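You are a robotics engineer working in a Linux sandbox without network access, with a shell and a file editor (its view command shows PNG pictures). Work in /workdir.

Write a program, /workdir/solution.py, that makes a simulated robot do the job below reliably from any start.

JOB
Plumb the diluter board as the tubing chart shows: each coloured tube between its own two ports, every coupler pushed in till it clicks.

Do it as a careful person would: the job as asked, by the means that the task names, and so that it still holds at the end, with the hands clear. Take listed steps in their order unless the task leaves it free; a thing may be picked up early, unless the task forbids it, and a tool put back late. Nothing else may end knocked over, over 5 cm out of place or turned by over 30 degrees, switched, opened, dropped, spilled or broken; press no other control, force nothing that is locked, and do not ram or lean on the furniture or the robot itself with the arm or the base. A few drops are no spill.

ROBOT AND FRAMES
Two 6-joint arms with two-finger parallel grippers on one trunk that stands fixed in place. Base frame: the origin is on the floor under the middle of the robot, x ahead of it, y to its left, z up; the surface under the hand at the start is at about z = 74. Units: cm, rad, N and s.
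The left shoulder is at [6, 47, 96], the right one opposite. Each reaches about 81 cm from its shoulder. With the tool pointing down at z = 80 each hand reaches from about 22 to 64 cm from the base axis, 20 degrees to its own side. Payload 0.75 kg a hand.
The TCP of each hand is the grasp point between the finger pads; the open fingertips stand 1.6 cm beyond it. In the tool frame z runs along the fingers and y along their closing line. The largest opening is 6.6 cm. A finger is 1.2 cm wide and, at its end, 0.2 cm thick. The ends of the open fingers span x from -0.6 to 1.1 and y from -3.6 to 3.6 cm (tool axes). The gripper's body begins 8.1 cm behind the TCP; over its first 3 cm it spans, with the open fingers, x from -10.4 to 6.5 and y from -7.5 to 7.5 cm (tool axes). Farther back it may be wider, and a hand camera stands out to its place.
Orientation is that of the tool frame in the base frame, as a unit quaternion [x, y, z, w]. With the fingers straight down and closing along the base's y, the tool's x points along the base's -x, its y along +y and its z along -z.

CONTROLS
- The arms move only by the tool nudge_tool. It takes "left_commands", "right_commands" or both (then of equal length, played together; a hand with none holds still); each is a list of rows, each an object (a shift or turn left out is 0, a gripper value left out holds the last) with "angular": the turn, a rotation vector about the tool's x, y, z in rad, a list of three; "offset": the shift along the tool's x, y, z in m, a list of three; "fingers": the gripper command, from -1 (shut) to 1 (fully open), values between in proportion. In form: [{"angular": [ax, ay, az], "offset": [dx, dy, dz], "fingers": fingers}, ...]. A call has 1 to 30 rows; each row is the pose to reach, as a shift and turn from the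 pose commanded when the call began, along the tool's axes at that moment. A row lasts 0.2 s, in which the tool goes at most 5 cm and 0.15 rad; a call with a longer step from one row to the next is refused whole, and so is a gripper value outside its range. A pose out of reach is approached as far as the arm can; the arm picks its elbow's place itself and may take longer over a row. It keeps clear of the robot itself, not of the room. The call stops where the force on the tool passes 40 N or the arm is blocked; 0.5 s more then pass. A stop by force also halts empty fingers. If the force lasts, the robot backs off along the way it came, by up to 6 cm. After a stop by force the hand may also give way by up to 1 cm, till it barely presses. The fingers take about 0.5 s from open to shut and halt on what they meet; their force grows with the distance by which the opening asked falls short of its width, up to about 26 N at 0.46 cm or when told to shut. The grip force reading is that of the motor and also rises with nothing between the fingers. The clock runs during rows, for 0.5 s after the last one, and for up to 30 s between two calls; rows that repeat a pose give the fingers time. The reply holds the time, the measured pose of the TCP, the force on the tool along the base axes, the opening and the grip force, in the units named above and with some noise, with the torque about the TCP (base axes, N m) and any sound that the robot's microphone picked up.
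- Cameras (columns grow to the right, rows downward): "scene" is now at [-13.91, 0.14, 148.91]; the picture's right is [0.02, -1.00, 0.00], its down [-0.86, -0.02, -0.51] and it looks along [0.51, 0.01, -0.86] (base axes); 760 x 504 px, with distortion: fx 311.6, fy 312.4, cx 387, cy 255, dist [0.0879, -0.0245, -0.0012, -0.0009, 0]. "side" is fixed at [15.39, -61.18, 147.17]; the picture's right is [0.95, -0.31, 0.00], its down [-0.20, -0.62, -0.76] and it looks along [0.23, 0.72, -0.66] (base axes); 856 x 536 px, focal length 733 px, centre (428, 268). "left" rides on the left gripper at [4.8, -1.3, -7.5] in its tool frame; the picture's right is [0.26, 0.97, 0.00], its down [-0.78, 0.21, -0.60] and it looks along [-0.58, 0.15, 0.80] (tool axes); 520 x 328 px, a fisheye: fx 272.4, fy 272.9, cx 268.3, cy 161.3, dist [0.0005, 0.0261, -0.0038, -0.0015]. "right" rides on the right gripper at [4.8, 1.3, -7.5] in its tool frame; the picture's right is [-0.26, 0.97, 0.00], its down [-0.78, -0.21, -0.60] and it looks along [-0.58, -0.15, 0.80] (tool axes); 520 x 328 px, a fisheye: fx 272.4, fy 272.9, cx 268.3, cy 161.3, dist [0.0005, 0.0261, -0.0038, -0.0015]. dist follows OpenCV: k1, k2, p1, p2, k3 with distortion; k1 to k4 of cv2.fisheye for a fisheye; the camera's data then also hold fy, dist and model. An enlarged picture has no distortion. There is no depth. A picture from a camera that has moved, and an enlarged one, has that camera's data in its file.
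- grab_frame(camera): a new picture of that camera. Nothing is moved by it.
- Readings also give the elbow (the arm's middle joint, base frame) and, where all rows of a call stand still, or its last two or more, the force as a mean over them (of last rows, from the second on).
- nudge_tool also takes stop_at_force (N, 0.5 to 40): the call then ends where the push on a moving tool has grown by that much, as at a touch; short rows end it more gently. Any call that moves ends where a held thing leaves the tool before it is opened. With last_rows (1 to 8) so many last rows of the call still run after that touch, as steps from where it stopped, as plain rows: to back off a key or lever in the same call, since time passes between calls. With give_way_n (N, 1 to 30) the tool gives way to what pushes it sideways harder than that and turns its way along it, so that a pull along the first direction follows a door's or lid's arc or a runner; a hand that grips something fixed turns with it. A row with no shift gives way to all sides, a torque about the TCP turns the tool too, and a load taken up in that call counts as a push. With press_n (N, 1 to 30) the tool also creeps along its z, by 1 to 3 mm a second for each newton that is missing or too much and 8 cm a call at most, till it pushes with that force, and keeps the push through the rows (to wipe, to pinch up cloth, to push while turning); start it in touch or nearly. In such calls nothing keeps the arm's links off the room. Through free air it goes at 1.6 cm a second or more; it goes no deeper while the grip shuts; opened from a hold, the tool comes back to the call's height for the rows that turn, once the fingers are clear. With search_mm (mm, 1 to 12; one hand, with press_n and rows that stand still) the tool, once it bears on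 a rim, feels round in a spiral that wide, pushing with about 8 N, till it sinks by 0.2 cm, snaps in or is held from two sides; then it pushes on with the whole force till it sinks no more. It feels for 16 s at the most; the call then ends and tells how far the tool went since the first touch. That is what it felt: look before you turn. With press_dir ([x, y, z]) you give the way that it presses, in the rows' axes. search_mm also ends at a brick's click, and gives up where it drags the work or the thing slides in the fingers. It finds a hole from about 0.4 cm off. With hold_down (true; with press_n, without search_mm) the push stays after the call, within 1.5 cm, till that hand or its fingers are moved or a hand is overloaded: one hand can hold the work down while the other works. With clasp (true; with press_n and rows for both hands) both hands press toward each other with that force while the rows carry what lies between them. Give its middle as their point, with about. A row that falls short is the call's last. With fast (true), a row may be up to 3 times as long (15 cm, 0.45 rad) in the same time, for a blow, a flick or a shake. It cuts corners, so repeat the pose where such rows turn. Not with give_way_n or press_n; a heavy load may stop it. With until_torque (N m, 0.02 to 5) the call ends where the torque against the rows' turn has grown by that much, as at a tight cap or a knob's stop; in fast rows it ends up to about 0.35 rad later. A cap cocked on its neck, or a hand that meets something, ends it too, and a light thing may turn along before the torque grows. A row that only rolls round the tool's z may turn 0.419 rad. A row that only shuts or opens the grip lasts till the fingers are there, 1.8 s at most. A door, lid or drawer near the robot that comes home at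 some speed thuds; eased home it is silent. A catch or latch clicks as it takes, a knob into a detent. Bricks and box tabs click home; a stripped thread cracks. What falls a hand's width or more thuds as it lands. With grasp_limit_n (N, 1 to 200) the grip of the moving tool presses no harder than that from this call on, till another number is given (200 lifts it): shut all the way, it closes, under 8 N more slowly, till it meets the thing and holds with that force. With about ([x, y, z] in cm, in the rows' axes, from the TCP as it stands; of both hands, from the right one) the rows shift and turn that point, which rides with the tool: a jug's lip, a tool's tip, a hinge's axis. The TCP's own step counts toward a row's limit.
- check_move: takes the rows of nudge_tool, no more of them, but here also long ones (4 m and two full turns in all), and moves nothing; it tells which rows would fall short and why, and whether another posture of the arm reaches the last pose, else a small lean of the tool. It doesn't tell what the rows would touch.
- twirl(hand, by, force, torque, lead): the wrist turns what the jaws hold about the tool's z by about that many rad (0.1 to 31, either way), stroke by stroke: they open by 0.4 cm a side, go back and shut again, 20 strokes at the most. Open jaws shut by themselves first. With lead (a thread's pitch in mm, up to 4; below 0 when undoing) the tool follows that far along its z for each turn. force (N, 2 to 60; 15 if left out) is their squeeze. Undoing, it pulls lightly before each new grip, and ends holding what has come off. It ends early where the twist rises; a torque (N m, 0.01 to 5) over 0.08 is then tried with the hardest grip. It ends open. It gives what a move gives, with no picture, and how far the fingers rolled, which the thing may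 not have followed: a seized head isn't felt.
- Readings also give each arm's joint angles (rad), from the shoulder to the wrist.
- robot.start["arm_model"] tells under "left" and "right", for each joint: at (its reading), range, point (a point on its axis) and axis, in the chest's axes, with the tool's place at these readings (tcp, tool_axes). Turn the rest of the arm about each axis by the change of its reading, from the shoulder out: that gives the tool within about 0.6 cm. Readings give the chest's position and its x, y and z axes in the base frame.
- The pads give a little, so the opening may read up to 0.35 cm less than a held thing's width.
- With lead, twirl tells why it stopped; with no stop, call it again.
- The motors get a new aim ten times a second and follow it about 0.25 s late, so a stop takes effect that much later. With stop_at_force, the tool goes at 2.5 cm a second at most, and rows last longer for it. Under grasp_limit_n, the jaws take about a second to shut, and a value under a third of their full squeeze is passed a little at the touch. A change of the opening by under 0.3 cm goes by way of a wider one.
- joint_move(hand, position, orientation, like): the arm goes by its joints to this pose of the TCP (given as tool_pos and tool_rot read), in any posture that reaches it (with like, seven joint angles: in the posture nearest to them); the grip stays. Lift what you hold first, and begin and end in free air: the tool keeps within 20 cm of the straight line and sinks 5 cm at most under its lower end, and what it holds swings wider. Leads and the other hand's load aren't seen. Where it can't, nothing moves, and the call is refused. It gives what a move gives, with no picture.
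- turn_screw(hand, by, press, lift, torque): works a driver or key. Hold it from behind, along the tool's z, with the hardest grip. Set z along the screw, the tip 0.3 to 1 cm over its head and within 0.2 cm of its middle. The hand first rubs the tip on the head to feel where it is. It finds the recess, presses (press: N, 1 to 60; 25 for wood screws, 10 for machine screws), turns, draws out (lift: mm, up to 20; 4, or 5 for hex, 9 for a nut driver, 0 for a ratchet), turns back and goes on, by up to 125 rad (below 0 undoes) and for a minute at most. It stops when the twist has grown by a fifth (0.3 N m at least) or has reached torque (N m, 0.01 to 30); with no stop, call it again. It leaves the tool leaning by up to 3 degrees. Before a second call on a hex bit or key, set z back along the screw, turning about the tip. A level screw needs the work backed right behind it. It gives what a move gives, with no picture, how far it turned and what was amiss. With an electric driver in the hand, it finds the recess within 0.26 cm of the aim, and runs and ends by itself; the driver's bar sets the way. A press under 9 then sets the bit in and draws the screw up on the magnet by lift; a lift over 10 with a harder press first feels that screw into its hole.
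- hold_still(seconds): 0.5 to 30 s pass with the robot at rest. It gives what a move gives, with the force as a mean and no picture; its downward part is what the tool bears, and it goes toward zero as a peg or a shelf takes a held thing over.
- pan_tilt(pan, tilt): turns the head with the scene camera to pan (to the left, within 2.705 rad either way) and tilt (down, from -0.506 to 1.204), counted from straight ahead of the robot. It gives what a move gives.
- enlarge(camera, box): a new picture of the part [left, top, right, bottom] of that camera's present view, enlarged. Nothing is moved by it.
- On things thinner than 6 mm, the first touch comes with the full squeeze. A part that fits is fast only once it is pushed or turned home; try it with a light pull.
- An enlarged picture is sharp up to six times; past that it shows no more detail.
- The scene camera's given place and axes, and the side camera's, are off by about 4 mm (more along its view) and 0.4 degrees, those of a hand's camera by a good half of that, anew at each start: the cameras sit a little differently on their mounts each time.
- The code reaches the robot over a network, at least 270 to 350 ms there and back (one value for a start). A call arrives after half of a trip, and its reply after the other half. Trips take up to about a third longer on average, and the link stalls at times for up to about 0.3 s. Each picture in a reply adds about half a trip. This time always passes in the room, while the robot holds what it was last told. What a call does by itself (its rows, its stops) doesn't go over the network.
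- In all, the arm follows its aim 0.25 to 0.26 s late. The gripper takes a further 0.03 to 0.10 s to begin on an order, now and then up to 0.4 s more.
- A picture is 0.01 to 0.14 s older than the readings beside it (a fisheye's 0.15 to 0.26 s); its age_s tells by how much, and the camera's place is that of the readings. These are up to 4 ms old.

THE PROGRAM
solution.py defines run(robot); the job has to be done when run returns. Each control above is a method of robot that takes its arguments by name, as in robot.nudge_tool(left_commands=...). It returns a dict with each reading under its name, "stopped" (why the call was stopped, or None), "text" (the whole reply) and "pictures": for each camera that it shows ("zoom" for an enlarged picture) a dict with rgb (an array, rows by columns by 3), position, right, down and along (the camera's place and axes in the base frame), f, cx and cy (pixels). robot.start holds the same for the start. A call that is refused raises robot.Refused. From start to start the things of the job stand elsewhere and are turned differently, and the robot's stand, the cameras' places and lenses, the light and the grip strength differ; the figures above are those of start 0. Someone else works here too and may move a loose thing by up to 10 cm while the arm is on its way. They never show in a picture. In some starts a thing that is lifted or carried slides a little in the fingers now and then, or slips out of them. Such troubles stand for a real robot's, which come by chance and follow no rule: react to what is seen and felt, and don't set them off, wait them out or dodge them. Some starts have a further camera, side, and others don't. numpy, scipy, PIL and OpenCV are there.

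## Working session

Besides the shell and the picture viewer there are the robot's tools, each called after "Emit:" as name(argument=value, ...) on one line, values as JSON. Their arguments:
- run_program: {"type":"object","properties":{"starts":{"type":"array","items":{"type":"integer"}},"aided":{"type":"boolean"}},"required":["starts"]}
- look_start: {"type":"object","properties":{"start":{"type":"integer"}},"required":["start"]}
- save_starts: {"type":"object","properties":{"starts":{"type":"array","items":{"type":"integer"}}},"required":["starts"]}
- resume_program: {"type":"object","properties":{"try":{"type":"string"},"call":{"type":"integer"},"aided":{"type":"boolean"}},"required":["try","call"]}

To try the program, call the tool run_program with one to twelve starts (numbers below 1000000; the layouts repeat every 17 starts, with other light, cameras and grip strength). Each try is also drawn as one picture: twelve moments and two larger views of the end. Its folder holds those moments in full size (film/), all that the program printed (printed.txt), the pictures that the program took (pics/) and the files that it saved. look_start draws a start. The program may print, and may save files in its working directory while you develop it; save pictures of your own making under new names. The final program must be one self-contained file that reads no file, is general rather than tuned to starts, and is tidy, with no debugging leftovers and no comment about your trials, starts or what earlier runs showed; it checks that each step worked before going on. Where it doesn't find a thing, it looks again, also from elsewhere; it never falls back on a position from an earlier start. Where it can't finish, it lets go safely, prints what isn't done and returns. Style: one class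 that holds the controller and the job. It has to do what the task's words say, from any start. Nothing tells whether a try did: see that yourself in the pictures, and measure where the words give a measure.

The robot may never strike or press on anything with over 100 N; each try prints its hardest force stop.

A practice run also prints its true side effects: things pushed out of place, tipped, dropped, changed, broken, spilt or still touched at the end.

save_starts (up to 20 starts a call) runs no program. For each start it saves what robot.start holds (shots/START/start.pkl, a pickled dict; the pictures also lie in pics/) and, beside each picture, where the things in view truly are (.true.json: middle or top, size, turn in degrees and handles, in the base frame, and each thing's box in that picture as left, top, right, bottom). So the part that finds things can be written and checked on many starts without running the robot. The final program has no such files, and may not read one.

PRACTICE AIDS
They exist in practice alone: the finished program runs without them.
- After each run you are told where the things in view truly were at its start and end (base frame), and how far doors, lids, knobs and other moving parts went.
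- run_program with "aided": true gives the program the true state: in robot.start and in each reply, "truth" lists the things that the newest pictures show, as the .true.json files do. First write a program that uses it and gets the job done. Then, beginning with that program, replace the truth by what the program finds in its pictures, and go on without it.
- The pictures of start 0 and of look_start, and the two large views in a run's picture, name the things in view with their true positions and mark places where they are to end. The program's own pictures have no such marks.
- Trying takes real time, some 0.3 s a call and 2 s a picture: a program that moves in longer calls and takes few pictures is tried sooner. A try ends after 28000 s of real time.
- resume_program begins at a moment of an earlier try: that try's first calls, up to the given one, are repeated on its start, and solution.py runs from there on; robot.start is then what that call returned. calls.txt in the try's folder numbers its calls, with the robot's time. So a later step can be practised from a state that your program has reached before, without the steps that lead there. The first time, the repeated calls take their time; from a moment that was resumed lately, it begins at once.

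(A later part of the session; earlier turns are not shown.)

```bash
            joints[:, 1:2] -= hop * ramp(np.minimum(shares, 1 - shares), 0, 0.25)
            path = [shifted(tool_at(hand, row), -self.drift[hand]) for row in joints]
            crowding = self.crowding(hand, path[1:-1], opening, room=2.0)
            ways.append((min(crowding, 100 - hop) + hop, path))
            if crowding == 0:
                break
        return self.follow(hand, min(ways, key=lambda way: way[0])[1], opening)

    def park(self, hand):
        """Take the hand out of the scene camera's view of the table."""
        goal = pose_of([28, 45 * SIDE[hand], 102], axes(-UP, level(np.pi)))
        for _ in range(3):
            if distance(self.tool(hand)[:3, 3], goal[:3, 3]) < 5 or self.travel(hand, goal):
                return

    # ------------------------------------------------------------ looking

    def look(self, camera, place, points):
        """An enlarged picture of these points by a camera that is now at this place."""
        lens = self.lenses[camera]
        local = unit(carry(inverse(place), points))
        off_axis = np.arccos(local[:, 2:])
        radius = off_axis if lens.get("model") == "fisheye" else np.tan(off_axis)
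        pixels = unit(local[:, :2] + 1e-9) * radius * lens["f"] + [lens["cx"], lens["cy"]]
        size = np.array(lens["rgb"].shape[1::-1])
        low = np.clip(pixels.min(axis=0), 0, size - 60)
        high = np.clip(pixels.max(axis=0), low + 60, size)
        shot = self.call("enlarge", camera=camera,
                         box=[int(edge) for edge in (*low, *high)])["pictures"]["zoom"]
        picture = develop(shot, place, self.cast.get(camera))
        self.cast[camera] = picture["cast"]
        return picture

    def hand_look(self, hand, points, margin):
        place = self.tool(hand) @ self.mount[hand]
        corners = np.array([(x, y, 0) for x in (-1, 1) for y in (-1, 1)]) @ place[:3, :3].T
        around = np.reshape(points, (-1, 1, 3)) + margin * corners
        picture = self.look(hand, place, around.reshape(-1, 3))
        return picture, finger_cover(picture, self.tool(hand), self.opening(hand))

    def aim_head(self, pan, tilt):
        self.call("pan_tilt", pan=pan, tilt=tilt)
        self.head = camera_pose(self.call("grab_frame", camera="scene")["pictures"]["scene"])

    def scene_look(self, frame, xs, ys, zs):
        return self.look("scene", self.head, carry(frame, list(itertools.product(xs, ys, zs))))

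    def find_board_and_chart(self):
        for pan, tilt in ((0, 0.85), (0.15, 0.75), (-0.15, 0.95), (0, 0.7)):
            self.cast.pop("scene", None)
            self.aim_head(pan, tilt)
            board, match = find_board(self.scene_look(np.eye(4), (28, 72), (-40, 40), [TABLE_Z]))
            if match > 0.3:
                self.board = board
                self.chart = read_chart(self.scene_look(board, [17], (-32, 32), (70, 104)), board)
                if self.chart:
                    return True
        return False

    def port(self, name, z=PORT_Z):
        return carry(self.board, [*PORTS[name], z])

    def calibrate(self, hand):
        """Set the hand's camera by its fingers, and the arm's drift by two rings on the board."""
        rings = [self.port(name) for name, (_, y) in PORTS.items() if y * SIDE[hand] > 15]
        middle = np.mean(rings, axis=0)
        toward = heading_of(middle - shoulder(hand))
        fingers_seen = False
        for height, swing in ((9, 0), (11, 0.3), (8, -0.3), (13, 0)):
            rotation = axes(0.5 * level(toward + swing) - UP, UP)
            self.travel(hand, pose_of(middle - height * rotation[:, 2] + 1.5 * UP, rotation), 3.6)
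            if not fingers_seen:
                tool = self.tool(hand)
                picture, _ = self.hand_look(hand, carry(tool, [0, 0, 0.5]), 4.0)
                shift, on_edge = fit_fingers(picture, tool, self.opening(hand))
                fingers_seen = on_edge > 0.6
                self.mount[hand] = shifted(self.mount[hand], -shift * fingers_seen)
            picture, hidden = self.hand_look(hand, rings, 5.0)
            for ring in rings:
                guess = fit_port(picture, ring, 4.0, hidden)[0] - ring
                fits = [fit_port(picture, other + guess, 0.8, hidden) for other in rings]
                if fingers_seen and all(match > 0.3 and on_edge > 0.6 for *_, match, on_edge in fits):
                    self.drift[hand] += np.mean([fit[0] for fit in fits], axis=0) - middle
                    return True
        return False

    def anchor(self, colour):
        """The centre of this tube's coupler that is already plugged in, or None."""
        ports = [name for name in self.chart[colour] if name in self.seated]
        return self.port(ports[0], SEATED_Z) if ports else None

    def open_ports(self, colour):
        return [name for name in self.chart[colour] if name not in self.seated]

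    def survey(self):
        """Find every loose coupler and tube in a fresh overview."""
        picture = self.scene_look(self.board, (-31, 16), (-42, 29), [TABLE_Z])
        depth = distance(self.board[:3, 3] + TABLE_Z * UP, picture["eye"]) - 6
        table = cover(picture, [carry(self.board, list(itertools.product(
            (-33, 11), (-42, 29), [TABLE_Z])))])
        fittings = cover(picture, [carry(self.board, [*place, z] + circle(1.1, 12))
                                   for place in (*PORT_XY, KNOB) for z in (PORT_Z, 79)])
        for colour in COLOURS:
            wanted = len(self.open_ports(colour))
            self.loose[colour], self.lying[colour] = [], np.zeros((0, 3))
            if not wanted:
                continue
            anchor = self.anchor(colour)
            like = likeness(picture, colour, depth) * table
            if colour == "black":
                like = like * (1 - fittings)
            found = [resting_coupler(picture, like, self.board, pixel, anchor)
                     for pixel in thick_spots(like, 0.7 * picture["f"] / depth, 16)]
            for coupler, match in sorted(found, key=lambda item: -item[1]):
                others = [centre for centre, _ in self.loose[colour]]
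                if (match > 0.6 and len(others) < wanted
                        and all(distance(coupler[0], other) > 5 for other in others)
                        and (anchor is None or angle_between(
                            coupler[0] - picture["eye"], anchor - picture["eye"]) * depth > 3)):
                    self.loose[colour].append(coupler)
            if anchor is None:
                pixels = np.argwhere(cv2.erode(like, np.ones((2, 2))) > 0.7)[::3, ::-1]
                points = at_height(picture, pixels.reshape(-1, 2), 74.5)
                self.lying[colour] = points[~self.on_board(points)]
            if len(self.loose[colour]) == 2:
                span = distance(self.loose[colour][0][0], self.loose[colour][1][0])
                self.length[colour] = max(self.length[colour], span)

    def on_board(self, points):
        return (np.abs(carry(inverse(self.board), points)[..., :2] - [2, 0]) < [10.6, 23]).all(axis=-1)

    # ------------------------------------------------------------ planning

    def strain(self, hand, poses, slack=0.0):
        """A cost for nearness to the joints' limits; infinite where the arm can't follow."""
        joints = np.array([self.joints(hand, pose) for pose in poses])
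        margins = np.minimum(joints - JOINTS_LOW, JOINTS_HIGH - joints)
        if margins.min() < -slack or np.abs(np.diff(joints, axis=0)).max(initial=0) > 0.6:
            return np.inf
        return 2 * float(ramp(margins, 0.35, 0).max(axis=0).sum())

    def arches(self):
        """Points along the tubes that stand on the board."""
        points = [np.zeros((0, 3))]
        for colour, names in self.chart.items():
            ends = [(self.port(name, SEATED_Z), -UP) for name in names if name in self.seated]
            if len(ends) == 2:
                points.append(arch(*ends, self.length[colour]))
            elif ends:
                points.append(ends[0][0] + np.outer(np.arange(2.5, 8), UP))
        return np.concatenate(points)

    def crowding(self, hand, poses, opening, held=None, tubes=None, room=1.0):
        """A cost for the hand's nearness to things; infinite where it would hit a solid one."""
        if self.board is None:
            return 0.0 if min(pose[2, 3] for pose in poses) > 92 else np.inf
        body = gripper_points(opening)
        if held is not None:
            body = np.concatenate([body, held[0] + np.outer([0.7, 1.5, TIP + 0.2], held[1])])
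        wanted = room * np.clip(0.25 * (1.6 - body[:, 2]), 0.15, 1.5) + (room - 1)
        points = np.array([carry(pose, body) for pose in poses])
        plugs = [(x - 0.8, x + 0.8, y - 0.8, y + 0.8, SEATED_Z + TIP + 0.3)
                 for x, y in (PORTS[name] for name in self.seated)]
        gaps = solid_gaps(carry(inverse(self.board), points), np.array([*BOARD_PARTS, *plugs]))
        deck = np.maximum(points[..., 0] + self.drift[hand][0] - DECK_X, points[..., 2] - DECK_Z)
        gaps = np.minimum(gaps, deck)
        if gaps.min() < 0:
            return np.inf
        cost = 4 * float(ramp(gaps / wanted, 1, 0).max())
        soft = self.arches() if tubes is None else np.concatenate([self.arches(), tubes])
        if len(soft):
            near = gripper_tree(opening).query([carry(inverse(pose), soft) for pose in poses],
                                               distance_upper_bound=3)[0]
            stiffness = 0.4 + ramp(soft[:, 2], 86, 81)
            cost += float((ramp(near, 0.8 + 0.7 * room, 0.5) * stiffness).sum(axis=1).max())
        return cost

    def snagging(self, colour, grasp):
        """A cost for other tubes that the fingers would meet or catch in this grasp."""
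        others = carry(inverse(grasp), np.concatenate(
            [points for other, points in self.lying.items() if other != colour]))
        if not len(others):
            return 0.0
        near = min(gripper_tree(width).query(others)[0].min() for width in (HELD_WIDTH, PICK_OPENING))
        return 9 * float(ramp(near, 0.9, 0.2))

    def grasps(self, hand, colour, coupler, angles=(GRIP_ANGLE,)):
        """The ways in which this hand can take the coupler, each with its cost."""
        centre, axis = coupler
        anchor = self.anchor(colour)
        tube = None if anchor is None else arch((anchor, -UP), coupler, self.length[colour])[:-5]
        standing = ramp(abs(axis[2]), 0.15, 0.5)
        rolls = np.radians(np.arange(-120, 121, 15)) if standing else [0.0]
        for angle, roll in itertools.product(angles, rolls):
            inward = turn(axis * roll) @ axes(axis, [1e-3, 0, -1])[:, 0]
            grasp = grasp_pose(centre, axis, inward, angle)
            poses = [backed_off(grasp, back) for back in (0, 2, 4, 6)]
            cost = self.strain(hand, poses) + 0.8 * roll ** 2
            if cost < np.inf:
                cost += self.crowding(hand, poses, PICK_OPENING, tubes=tube)
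            if cost < np.inf:
                repeats = sum(distance(failed[:3, 3], grasp[:3, 3]) < 2
                              and angle_between(failed[:3, 2], grasp[:3, 2]) < 0.4
                              for failed in self.failures)
                yield cost + self.snagging(colour, grasp) + 2.5 * repeats, grasp

    def pluggings(self, hand, colour, name, held, other_end):
        """The headings on which this hand can plug the held coupler in, each with its cost."""
        seat = self.port(name, SEATED_Z)
        tube = arch((seat, -UP), other_end, self.length[colour])[5:]
        for heading in np.radians(np.arange(-180, 180, 10)):
            final = posed_upright(held, seat, heading)
            poses = [final, shifted(final, 2 * UP), shifted(final, (HOVER_Z - SEATED_Z) * UP),
                     shifted(final, UP - 4 * final[:3, 2])]
            cost = self.strain(hand, poses)
            if cost < np.inf:
                backward = abs(wrapped(heading_of(other_end[0] - seat) - heading))
                cost += self.crowding(hand, poses, PICK_OPENING, tubes=tube)
                cost += 4 * ramp(backward, 1.4, np.pi)
            if cost < np.inf:
                yield cost, heading

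    def routes(self, colour, centre, other, name):
        """Ways for a coupler to go to a port: (cost, stops, where the other end will be)."""
        anchor, hover = self.anchor(colour), self.port(name, HOVER_Z)
        length = self.length[colour]
        if anchor is None:
            x, y = PORTS[name]
            detours = [[]] + [[carry(self.board, [front, np.clip(y + side, -30, 25), 80.5])]
                              for front in (-14, -22) for side in (-8, 0, 8)]
        else:
            radius = max(9.0, (distance(centre[:2], anchor[:2]) + distance(hover[:2], anchor[:2])) / 2)
            halfway = unit(unit((centre - anchor) * [1, 1, 0]) + unit((hover - anchor) * [1, 1, 0]))
            detours = [[]] + [[(anchor + sign * radius * halfway) * [1, 1, 0] + HOVER_Z * UP]
                              for sign in (1, -1)]
        for detour in detours:
            stops = [*detour, hover]
            line = along_line([centre, *stops], 30)
            cost = 0.03 * np.linalg.norm(np.diff(line, axis=0), axis=1).sum()
            if anchor is None:
                end = trailed(other, [centre, *stops], length)
                x, y, _ = carry(inverse(self.board), end)
                second = next(self.port(port) for port in self.chart[colour] if port != name)
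                swing = abs(wrapped(heading_of(end - hover) - heading_of(second - hover)))
                cost += 8 * ramp(x, -14, -8) + 4 * ramp(x, -24, -29) + 4 * ramp(abs(y), 20, 27)
                cost += 1.5 * swing
                yield cost, stops, (end + 1.8 * UP, 0.6 * unit((end - hover) * [1, 1, 0]) - 0.8 * UP)
            else:
                closest = np.linalg.norm((line - anchor)[:, :2], axis=1).min()
                cost += 6 * ramp(closest, min(9, distance(hover[:2], anchor[:2])), 2)
                yield cost, stops, (anchor, -UP)

    def transport(self, hand, start, held, stops, heading):
        """The best path that brings the held coupler by the stops, upright, and its cost."""
        centre, axis = carry(start, held[0]), start[:3, :3] @ held[1]
        tilt = swing_onto(axis, -UP)
        yaw = wrapped(heading - heading_of(turn(tilt) @ start[:3, 2]))
        best = np.inf, None
        for extra, timing in itertools.product((0, 3.5, 8), TIMINGS):
            if best[0] < 0.6 * extra + 0.5:
                break
            lift = max(2.5, (81.0 if self.on_board(centre) else 78.5) + extra - centre[2])
            rise = straight(start, shifted(start, lift * UP), 1.5)
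            high = [stop + extra * UP for stop in stops]
            path = rise + carrying(rise[-1], held[0], high, tilt, yaw, timing)
            if extra:
                path += straight(path[-1], shifted(path[-1], -extra * UP), 1.5)
            cost = 0.6 * extra + self.strain(hand, path)
            if cost < best[0]:
                cost += self.crowding(hand, path[len(rise) - 1::2], HELD_WIDTH, held)
            if cost < best[0]:
                best = cost, path
        return best

    def deliveries(self, hand, colour, start, held, other):
        """The ways to bring a held coupler to an open port: (cost, port, stops, heading)."""
        centre, axis = carry(start, held[0]), start[:3, :3] @ held[1]
        natural = heading_of(turn(swing_onto(axis, -UP)) @ start[:3, 2])
        for name in self.open_ports(colour):
            routes = sorted(self.routes(colour, centre, other, name), key=lambda route: route[0])[:3]
            for cost, heading in self.pluggings(hand, colour, name, held, routes[0][2]):
                for route_cost, stops, _ in routes:
                    twist = 0.7 * wrapped(heading - natural) ** 2
                    yield cost + route_cost + twist, name, stops, heading

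    def best_delivery(self, options):
        """Of (cost, hand, start, held, port, stops, heading), the best one that can be carried out.

        Returns its full cost, the option and its path."""
        best = np.inf, None, None
        for option in sorted(options, key=lambda option: option[0])[:60]:
            cost, hand, start, held, _, stops, heading = option
            if cost > best[0] - 1.0:
                break
            extra, path = self.transport(hand, start, held, stops, heading)
            if cost + extra < best[0]:
                best = cost + extra, option, path
        return best

    def other_end(self, colour, coupler):
        """The centre of the tube's other loose coupler, or a guess at it."""
        centre, axis = coupler
        others = [other for other, _ in self.loose[colour] if distance(other, centre) > 6]
        return others[0] if others else centre - self.length[colour] * axis

    def plan_plugging(self, colour):
        """The best way to plug in one loose coupler of this colour."""
        options = []
        for hand, coupler in itertools.product(SIDE, self.loose[colour]):
            other = self.other_end(colour, coupler)
            for cost, grasp in sorted(self.grasps(hand, colour, coupler), key=lambda g: g[0])[:6]:
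                held = carry(inverse(grasp), coupler[0]), coupler[1] @ grasp[:3, :3]
                options += [(cost + more, hand, grasp, held, *way)
                            for more, *way in self.deliveries(hand, colour, grasp, held, other)]
        return self.best_delivery(options)

    # ------------------------------------------------------------ handling a coupler

    def find_coupler(self, hand, colour, coupler, reach, lean):
        """The coupler near this guess as the hand's camera shows it, or None."""
        picture, hidden = self.hand_look(hand, coupler[0] - 0.3 * coupler[1], 2.9 + reach)
        centre, axis, match, on_edge = fit_coupler(picture, colour, *coupler, reach, lean, hidden)
        return (centre, axis) if match > 0.45 and on_edge > 0.5 else None

    def pick(self, hand, colour, grasp, held):
        """Take the coupler in this grasp. Returns where it sits in the tool frame, or None."""
        coupler = carry(grasp, held[0]), grasp[:3, :3] @ held[1]
        angle = angle_between(held[1], UP)
        if not self.travel(hand, backed_off(grasp, 6)):
            return None
        for reach, lean, back in ((2.5, 0.45, 2.2), (0.8, 0.15, 0), (0.5, 0.1, 0), (0.4, 0.1, 0)):
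            seen = self.find_coupler(hand, colour, coupler, reach, lean)
            if seen is None:
                return None
            centre, axis = seen
            if abs(axis[2]) < 0.2:
                axis = unit(axis * [1, 1, 0])
                inward = -UP
            else:
                inward = axes(axis, grasp[:3, 2])[:, 0]
            coupler, grasp = seen, grasp_pose(centre, axis, inward, angle)
            if distance(grasp[:3, 3], self.tool(hand)[:3, 3]) < 0.25:
                break
            if not self.settle(hand, backed_off(grasp, back), 0.15 + 0.2 * back, PICK_OPENING):
                return None
        self.grip(hand, 0)
        if not 1.0 < self.opening(hand) < 1.5:
            return None
        tool = self.tool(hand)
        return carry(inverse(tool), coupler[0]) * [1, 0, 1], unit(coupler[1] @ tool[:3, :3] * [1, 0, 1])

    def holding(self, hand):
        return 0.95 < self.opening(hand) < 1.6

    def in_hand(self, hand, colour, picture, hidden, held):
        """Where the held coupler now sits in the tool frame, or None if that isn't clear."""
        tool = self.tool(hand)
        for reach, lean in ((0.3, 0.1), (1.2, 0.5)):
            centre, axis, match, on_edge = fit_coupler(
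                picture, colour, carry(tool, held[0]), tool[:3, :3] @ held[1], reach, lean, hidden)
            if match > 0.3 and on_edge > 0.6:
                return carry(inverse(tool), centre), axis @ tool[:3, :3]
        return None

    def line_up(self, hand, colour, name, held):
        """Bring the stem just over the port's hole and square to it. Returns the port as seen."""
        port, reach = self.port(name), 2.2
        for height in (0.9, 0.35, 0.35, 0.35, 0.35):
            tool = self.tool(hand)
            picture, hidden = self.hand_look(hand, [carry(tool, held[0] - 0.8 * held[1]), port],
                                             1.6 + 0.7 * reach)
            held = self.in_hand(hand, colour, picture, hidden, held) or held
            centre, axis = carry(tool, held[0]), tool[:3, :3] @ held[1]
            tip = centre + TIP * axis
            stem = cover(picture, [np.concatenate([end + circle(0.36, 8) for end in (centre, tip)])])
            port, normal, match, on_edge = fit_port(picture, port, reach, np.maximum(hidden, stem))
            if match < 0.2 or on_edge < 0.5:
                return None
            reach, above = 0.6, (tip - port) @ normal
            if (distance(tip - above * normal, port) < 0.13 and above < 0.6
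                    and angle_between(axis, -normal) < 0.07):
                break
            rotation = turn(0.8 * swing_onto(axis, -normal)) @ tool[:3, :3]
            goal = pose_of(port + height * normal - rotation @ (held[0] + TIP * held[1]), rotation)
            if not self.settle(hand, goal, 0.1):
                return None
        return port, normal, held

    def press(self, hand, direction, force, **options):
        """Push along a direction. True if the coupler clicked."""
        reply = self.call("nudge_tool", **{f"{hand}_commands": [{}] * 10}, press_n=force,
                          press_dir=list(direction @ self.tool(hand)[:3, :3]), **options)
        self.lead[hand] = np.zeros(6)
        return "snap" in reply["text"]

    def plug(self, hand, colour, name, held):
        """Push the held coupler, now over its port, home. True if it clicked."""
        for _ in range(3):
            seen = self.line_up(hand, colour, name, held)
            if seen is None:
                return False
            port, normal, held = seen
            over = self.tool(hand)
            self.slide(hand, shifted(over, -0.9 * normal), stride=0.3)
            if self.press(hand, -normal, 15, search_mm=4) or self.press(hand, -normal, 21):
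                self.seated[name] = colour
                return True
            self.settle(hand, shifted(over, 1.5 * normal), 0.4)
            if not self.holding(hand):
                break
        return False

    def let_go(self, hand):
        self.grip(hand, PICK_OPENING)
        tool = self.tool(hand)
        self.slide(hand, shifted(tool, UP - 4 * tool[:3, 2]))

    def advance(self, colour):
        """Plug in one more coupler of this colour."""
        _, option, _ = self.plan_plugging(colour)
        if option is None:
            return
        _, hand, grasp, held, *_ = option
        other = self.other_end(colour, (carry(grasp, held[0]), grasp[:3, :3] @ held[1]))
        held = self.pick(hand, colour, grasp, held)
        done = False
        if held is not None:
            start = self.tool(hand)
            _, option, path = self.best_delivery(
                [(cost, hand, start, held, *way)
                 for cost, *way in self.deliveries(hand, colour, start, held, other)])
            done = (path is not None and self.follow(hand, path) and self.holding(hand)
                    and self.plug(hand, colour, option[4], held))
        if not done:
            self.failures.append(grasp)
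        self.let_go(hand)
        self.park(hand)

    # ------------------------------------------------------------ the whole job

    def run(self):
        for hand in SIDE:
            self.park(hand)
        if not self.find_board_and_chart():
            print("Nothing done: the board or its chart wasn't found.")
            return
        for hand in SIDE:
            self.calibrate(hand)
            self.park(hand)
        order = sorted(COLOURS, key=lambda colour: -max(PORTS[name][0] for name in self.chart[colour]))
        for colour in order:
            for _ in range(4):
                if not self.open_ports(colour):
                    break
                self.survey()
                self.advance(colour)
        missing = [name for name in PORTS if name not in self.seated]
        print("Not plugged in: " + ", ".join(missing) if missing else "All ten couplers clicked home.")


def run(robot):
    Plumber(robot).run()
EOF
python3 - <<'EOF'
s=open('/workdir/src/b_vision.py').read()
s=s.replace('''def develop(shot, cast=None):
    """An enlarged picture with its colour cast taken out and its camera's place worked out."""''','''def develop(shot, place, cast=None):
    """An enlarged picture, taken from this place, with its colour cast taken out."""''')
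s=s.replace('''"eye": np.asarray(shot["position"], float), "view": inverse(camera_pose(shot)),''','''"eye": place[:3, 3], "view": inverse(place),''')
open('/workdir/src/b_vision.py','w').write(s)
EOF
cat > dev/p1.py <<'EOF'
exec(open('/workdir/dev/env.py').read())
import json
CH={'blue': ['splitter A', 'filter in'], 'green': ['filter out', 'valve in'], 'red': ['splitter B', 'capillary in'], 'yellow': ['mixer B', 'valve out'], 'black': ['mixer A', 'capillary out']}
class R: pass
def make(i):
    r=R(); r.start=pickle.load(open(f'/workdir/shots/{i}/start.pkl','rb')); P=Plumber(r); P.chart=CH
    th=json.load(open(f'/workdir/shots/{i}/pics/000_scene.true.json'))['things']
    c=r.start['pictures']['scene']; K=np.array([[c['f'],0,c['cx']],[0,c.get('fy',c['f']),c['cy']],[0,0,1]])
    und=cv2.undistort(c['rgb'],K,np.array(c['dist'],float)); B,m=find_board(develop(dict(c,rgb=und),camera_pose(c)))
    P.board=board_pose([51.2 if B[0,3]<53.7 else 56.2,round((B[1,3]-1)/5)*5+1,0])
    for col in COLOURS:
        cs=[t for t in th if t['name']==col+' coupler']
        if len(cs)<2: print('missing',i,col); continue
        a,b=[np.array(t['centre']) for t in cs]; P.loose[col]=[(a+[0,0,.05],unit(a-b)),(b+[0,0,.05],unit(b-a))]; P.length[col]=distance(a,b)
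        P.lying[col]=np.linspace(a,b,80)-[0,0,0.2]
    return P
def short(n): return ''.join(w[0].upper() for w in n.split())
if __name__=='__main__':
  for i in ([int(a) for a in sys.argv[1:]] or range(17)):
    P=make(i); print('== start',i,P.board[:2,3])
    for col in ['blue','green','black','red','yellow']:
        out=[]
        for k in range(2):
            t0=time.time(); cost,o,path=P.plan_plugging(col)
            if o is None:
                out.append('NONE')
                for n in CH[col]: P.seated[n]=col
                break
            c0,hand,g,held,name,stops,hd=o; cen=carry(g,held[0])
            out.append('%5.1f(%4.1f) %s %s->%s h%4.0f st%d zmax%.0f %.1fs'%(cost,c0,hand[0],carry(inverse(P.board),cen)[:2].round(),short(name),np.degrees(hd),len(stops),max(p[2,3] for p in path),time.time()-t0))
            if k==0:
                e=trailed(P.other_end(col,(cen,UP)),[cen,*stops],P.length[col]); P.loose[col]=[(e+1.85*UP,0.6*unit((e-stops[-1])*[1,1,0])-0.8*UP)]
            P.seated[name]=col
        P.lying[col]=np.zeros((0,3))
        print('  %-6s'%col,' | '.join(out))
EOF
python3 dev/p1.py 0 2 7 9 13
```

```text
== start 0 [51.2  6. ]
  blue     2.9( 2.9) l [-23.  13.]->SA h -90 st2 zmax84 0.2s |   1.2( 1.2) l [-14.  10.]->FI h  10 st1 zmax84 0.1s
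  green    5.2( 4.8) l [-17.  23.]->VI h -90 st2 zmax84 0.1s |   3.8( 2.8) r [-18. -16.]->FO h  80 st2 zmax84 0.2s
  black  NONE
  red    NONE
  yellow  14.9(11.3) l [-12.  17.]->VO h -30 st1 zmax84 0.2s |   1.0( 1.0) r [-16. -19.]->MB h  80 st2 zmax84 0.4s
== start 2 [51.2 -4. ]
  blue     7.0( 5.8) r [-23. -21.]->FI h  80 st2 zmax84 0.1s |   0.8( 0.8) l [-15.   9.]->SA h   0 st1 zmax84 0.2s
  green    9.5( 7.8) l [-21.  16.]->VI h -90 st2 zmax84 0.3s |   1.8( 1.8) r [-15. -18.]->FO h  80 st2 zmax84 0.1s
  black    4.1( 3.6) l [-22.  25.]->CO h -80 st2 zmax84 0.1s |   1.4( 1.4) r [-24. -13.]->MA h  80 st1 zmax84 0.2s
  red      9.7( 8.3) r [-17. -18.]->CI h  30 st2 zmax84 0.1s |   1.0( 0.7) l [-16.  20.]->SB h -70 st1 zmax84 0.3s
  yellow   8.9( 7.5) r [-14.  16.]->VO h -40 st1 zmax84 0.1s |   0.6( 0.6) r [-15. -21.]->MB h  70 st1 zmax84 0.3s
== start 7 [51.2  1. ]
  blue    12.7(10.1) r [-12. -29.]->FI h  60 st1 zmax84 0.1s |   1.5( 1.1) l [-13.   7.]->SA h   0 st1 zmax84 0.2s
  green    6.3( 6.1) l [-12.  23.]->VI h -90 st2 zmax84 0.1s |   3.7( 3.2) r [-21. -10.]->FO h  80 st2 zmax84 0.2s
  black  NONE
  red     11.8(10.0) r [-17. -23.]->CI h  30 st2 zmax84 0.1s |   1.0( 1.0) l [-17.  19.]->SB h -70 st2 zmax84 0.3s
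  yellow  11.8(10.1) l [-19.  23.]->VO h -30 st1 zmax84 0.1s |   1.4( 1.0) r [-17. -17.]->MB h  70 st2 zmax84 0.4s
== start 9 [56.2  6. ]
  blue     5.3( 4.5) l [-24.   8.]->SA h -70 st2 zmax84 0.1s |   2.3( 1.8) l [-14.  10.]->FI h  10 st1 zmax84 0.1s
  green    5.4( 5.0) l [-18.  18.]->VI h -80 st2 zmax84 0.1s |   6.3( 4.5) r [-17. -17.]->FO h  60 st2 zmax84 0.2s
  black    2.9( 2.8) l [-27.  20.]->CO h -80 st2 zmax84 0.1s |   1.4( 1.4) r [-24. -13.]->MA h  70 st1 zmax84 0.2s
  red    NONE
  yellow  13.6(10.4) l [-14.  16.]->VO h -30 st1 zmax84 0.1s |   0.8( 0.5) r [-14. -22.]->MB h  70 st1 zmax84 0.2s
== start 13 [51.2 -9. ]
  blue     9.3( 7.8) r [-26. -21.]->FI h  80 st2 zmax84 0.1s |   1.2( 0.9) l [-14.   9.]->SA h   0 st1 zmax84 0.2s
  green    9.3( 7.5) l [-19.  24.]->VI h -80 st2 zmax84 0.2s |   1.5( 1.5) r [-16. -17.]->FO h  80 st2 zmax84 0.1s
  black    1.8( 1.8) r [-17. -28.]->MA h  90 st1 zmax84 0.1s |   0.7( 0.7) r [-18.  -6.]->CO h   0 st1 zmax84 0.2s
  red     10.0( 8.7) r [-18. -13.]->SB h  80 st1 zmax84 0.1s |   0.8( 0.8) l [-19.  17.]->CI h   0 st2 zmax84 0.3s
  yellow NONE
```

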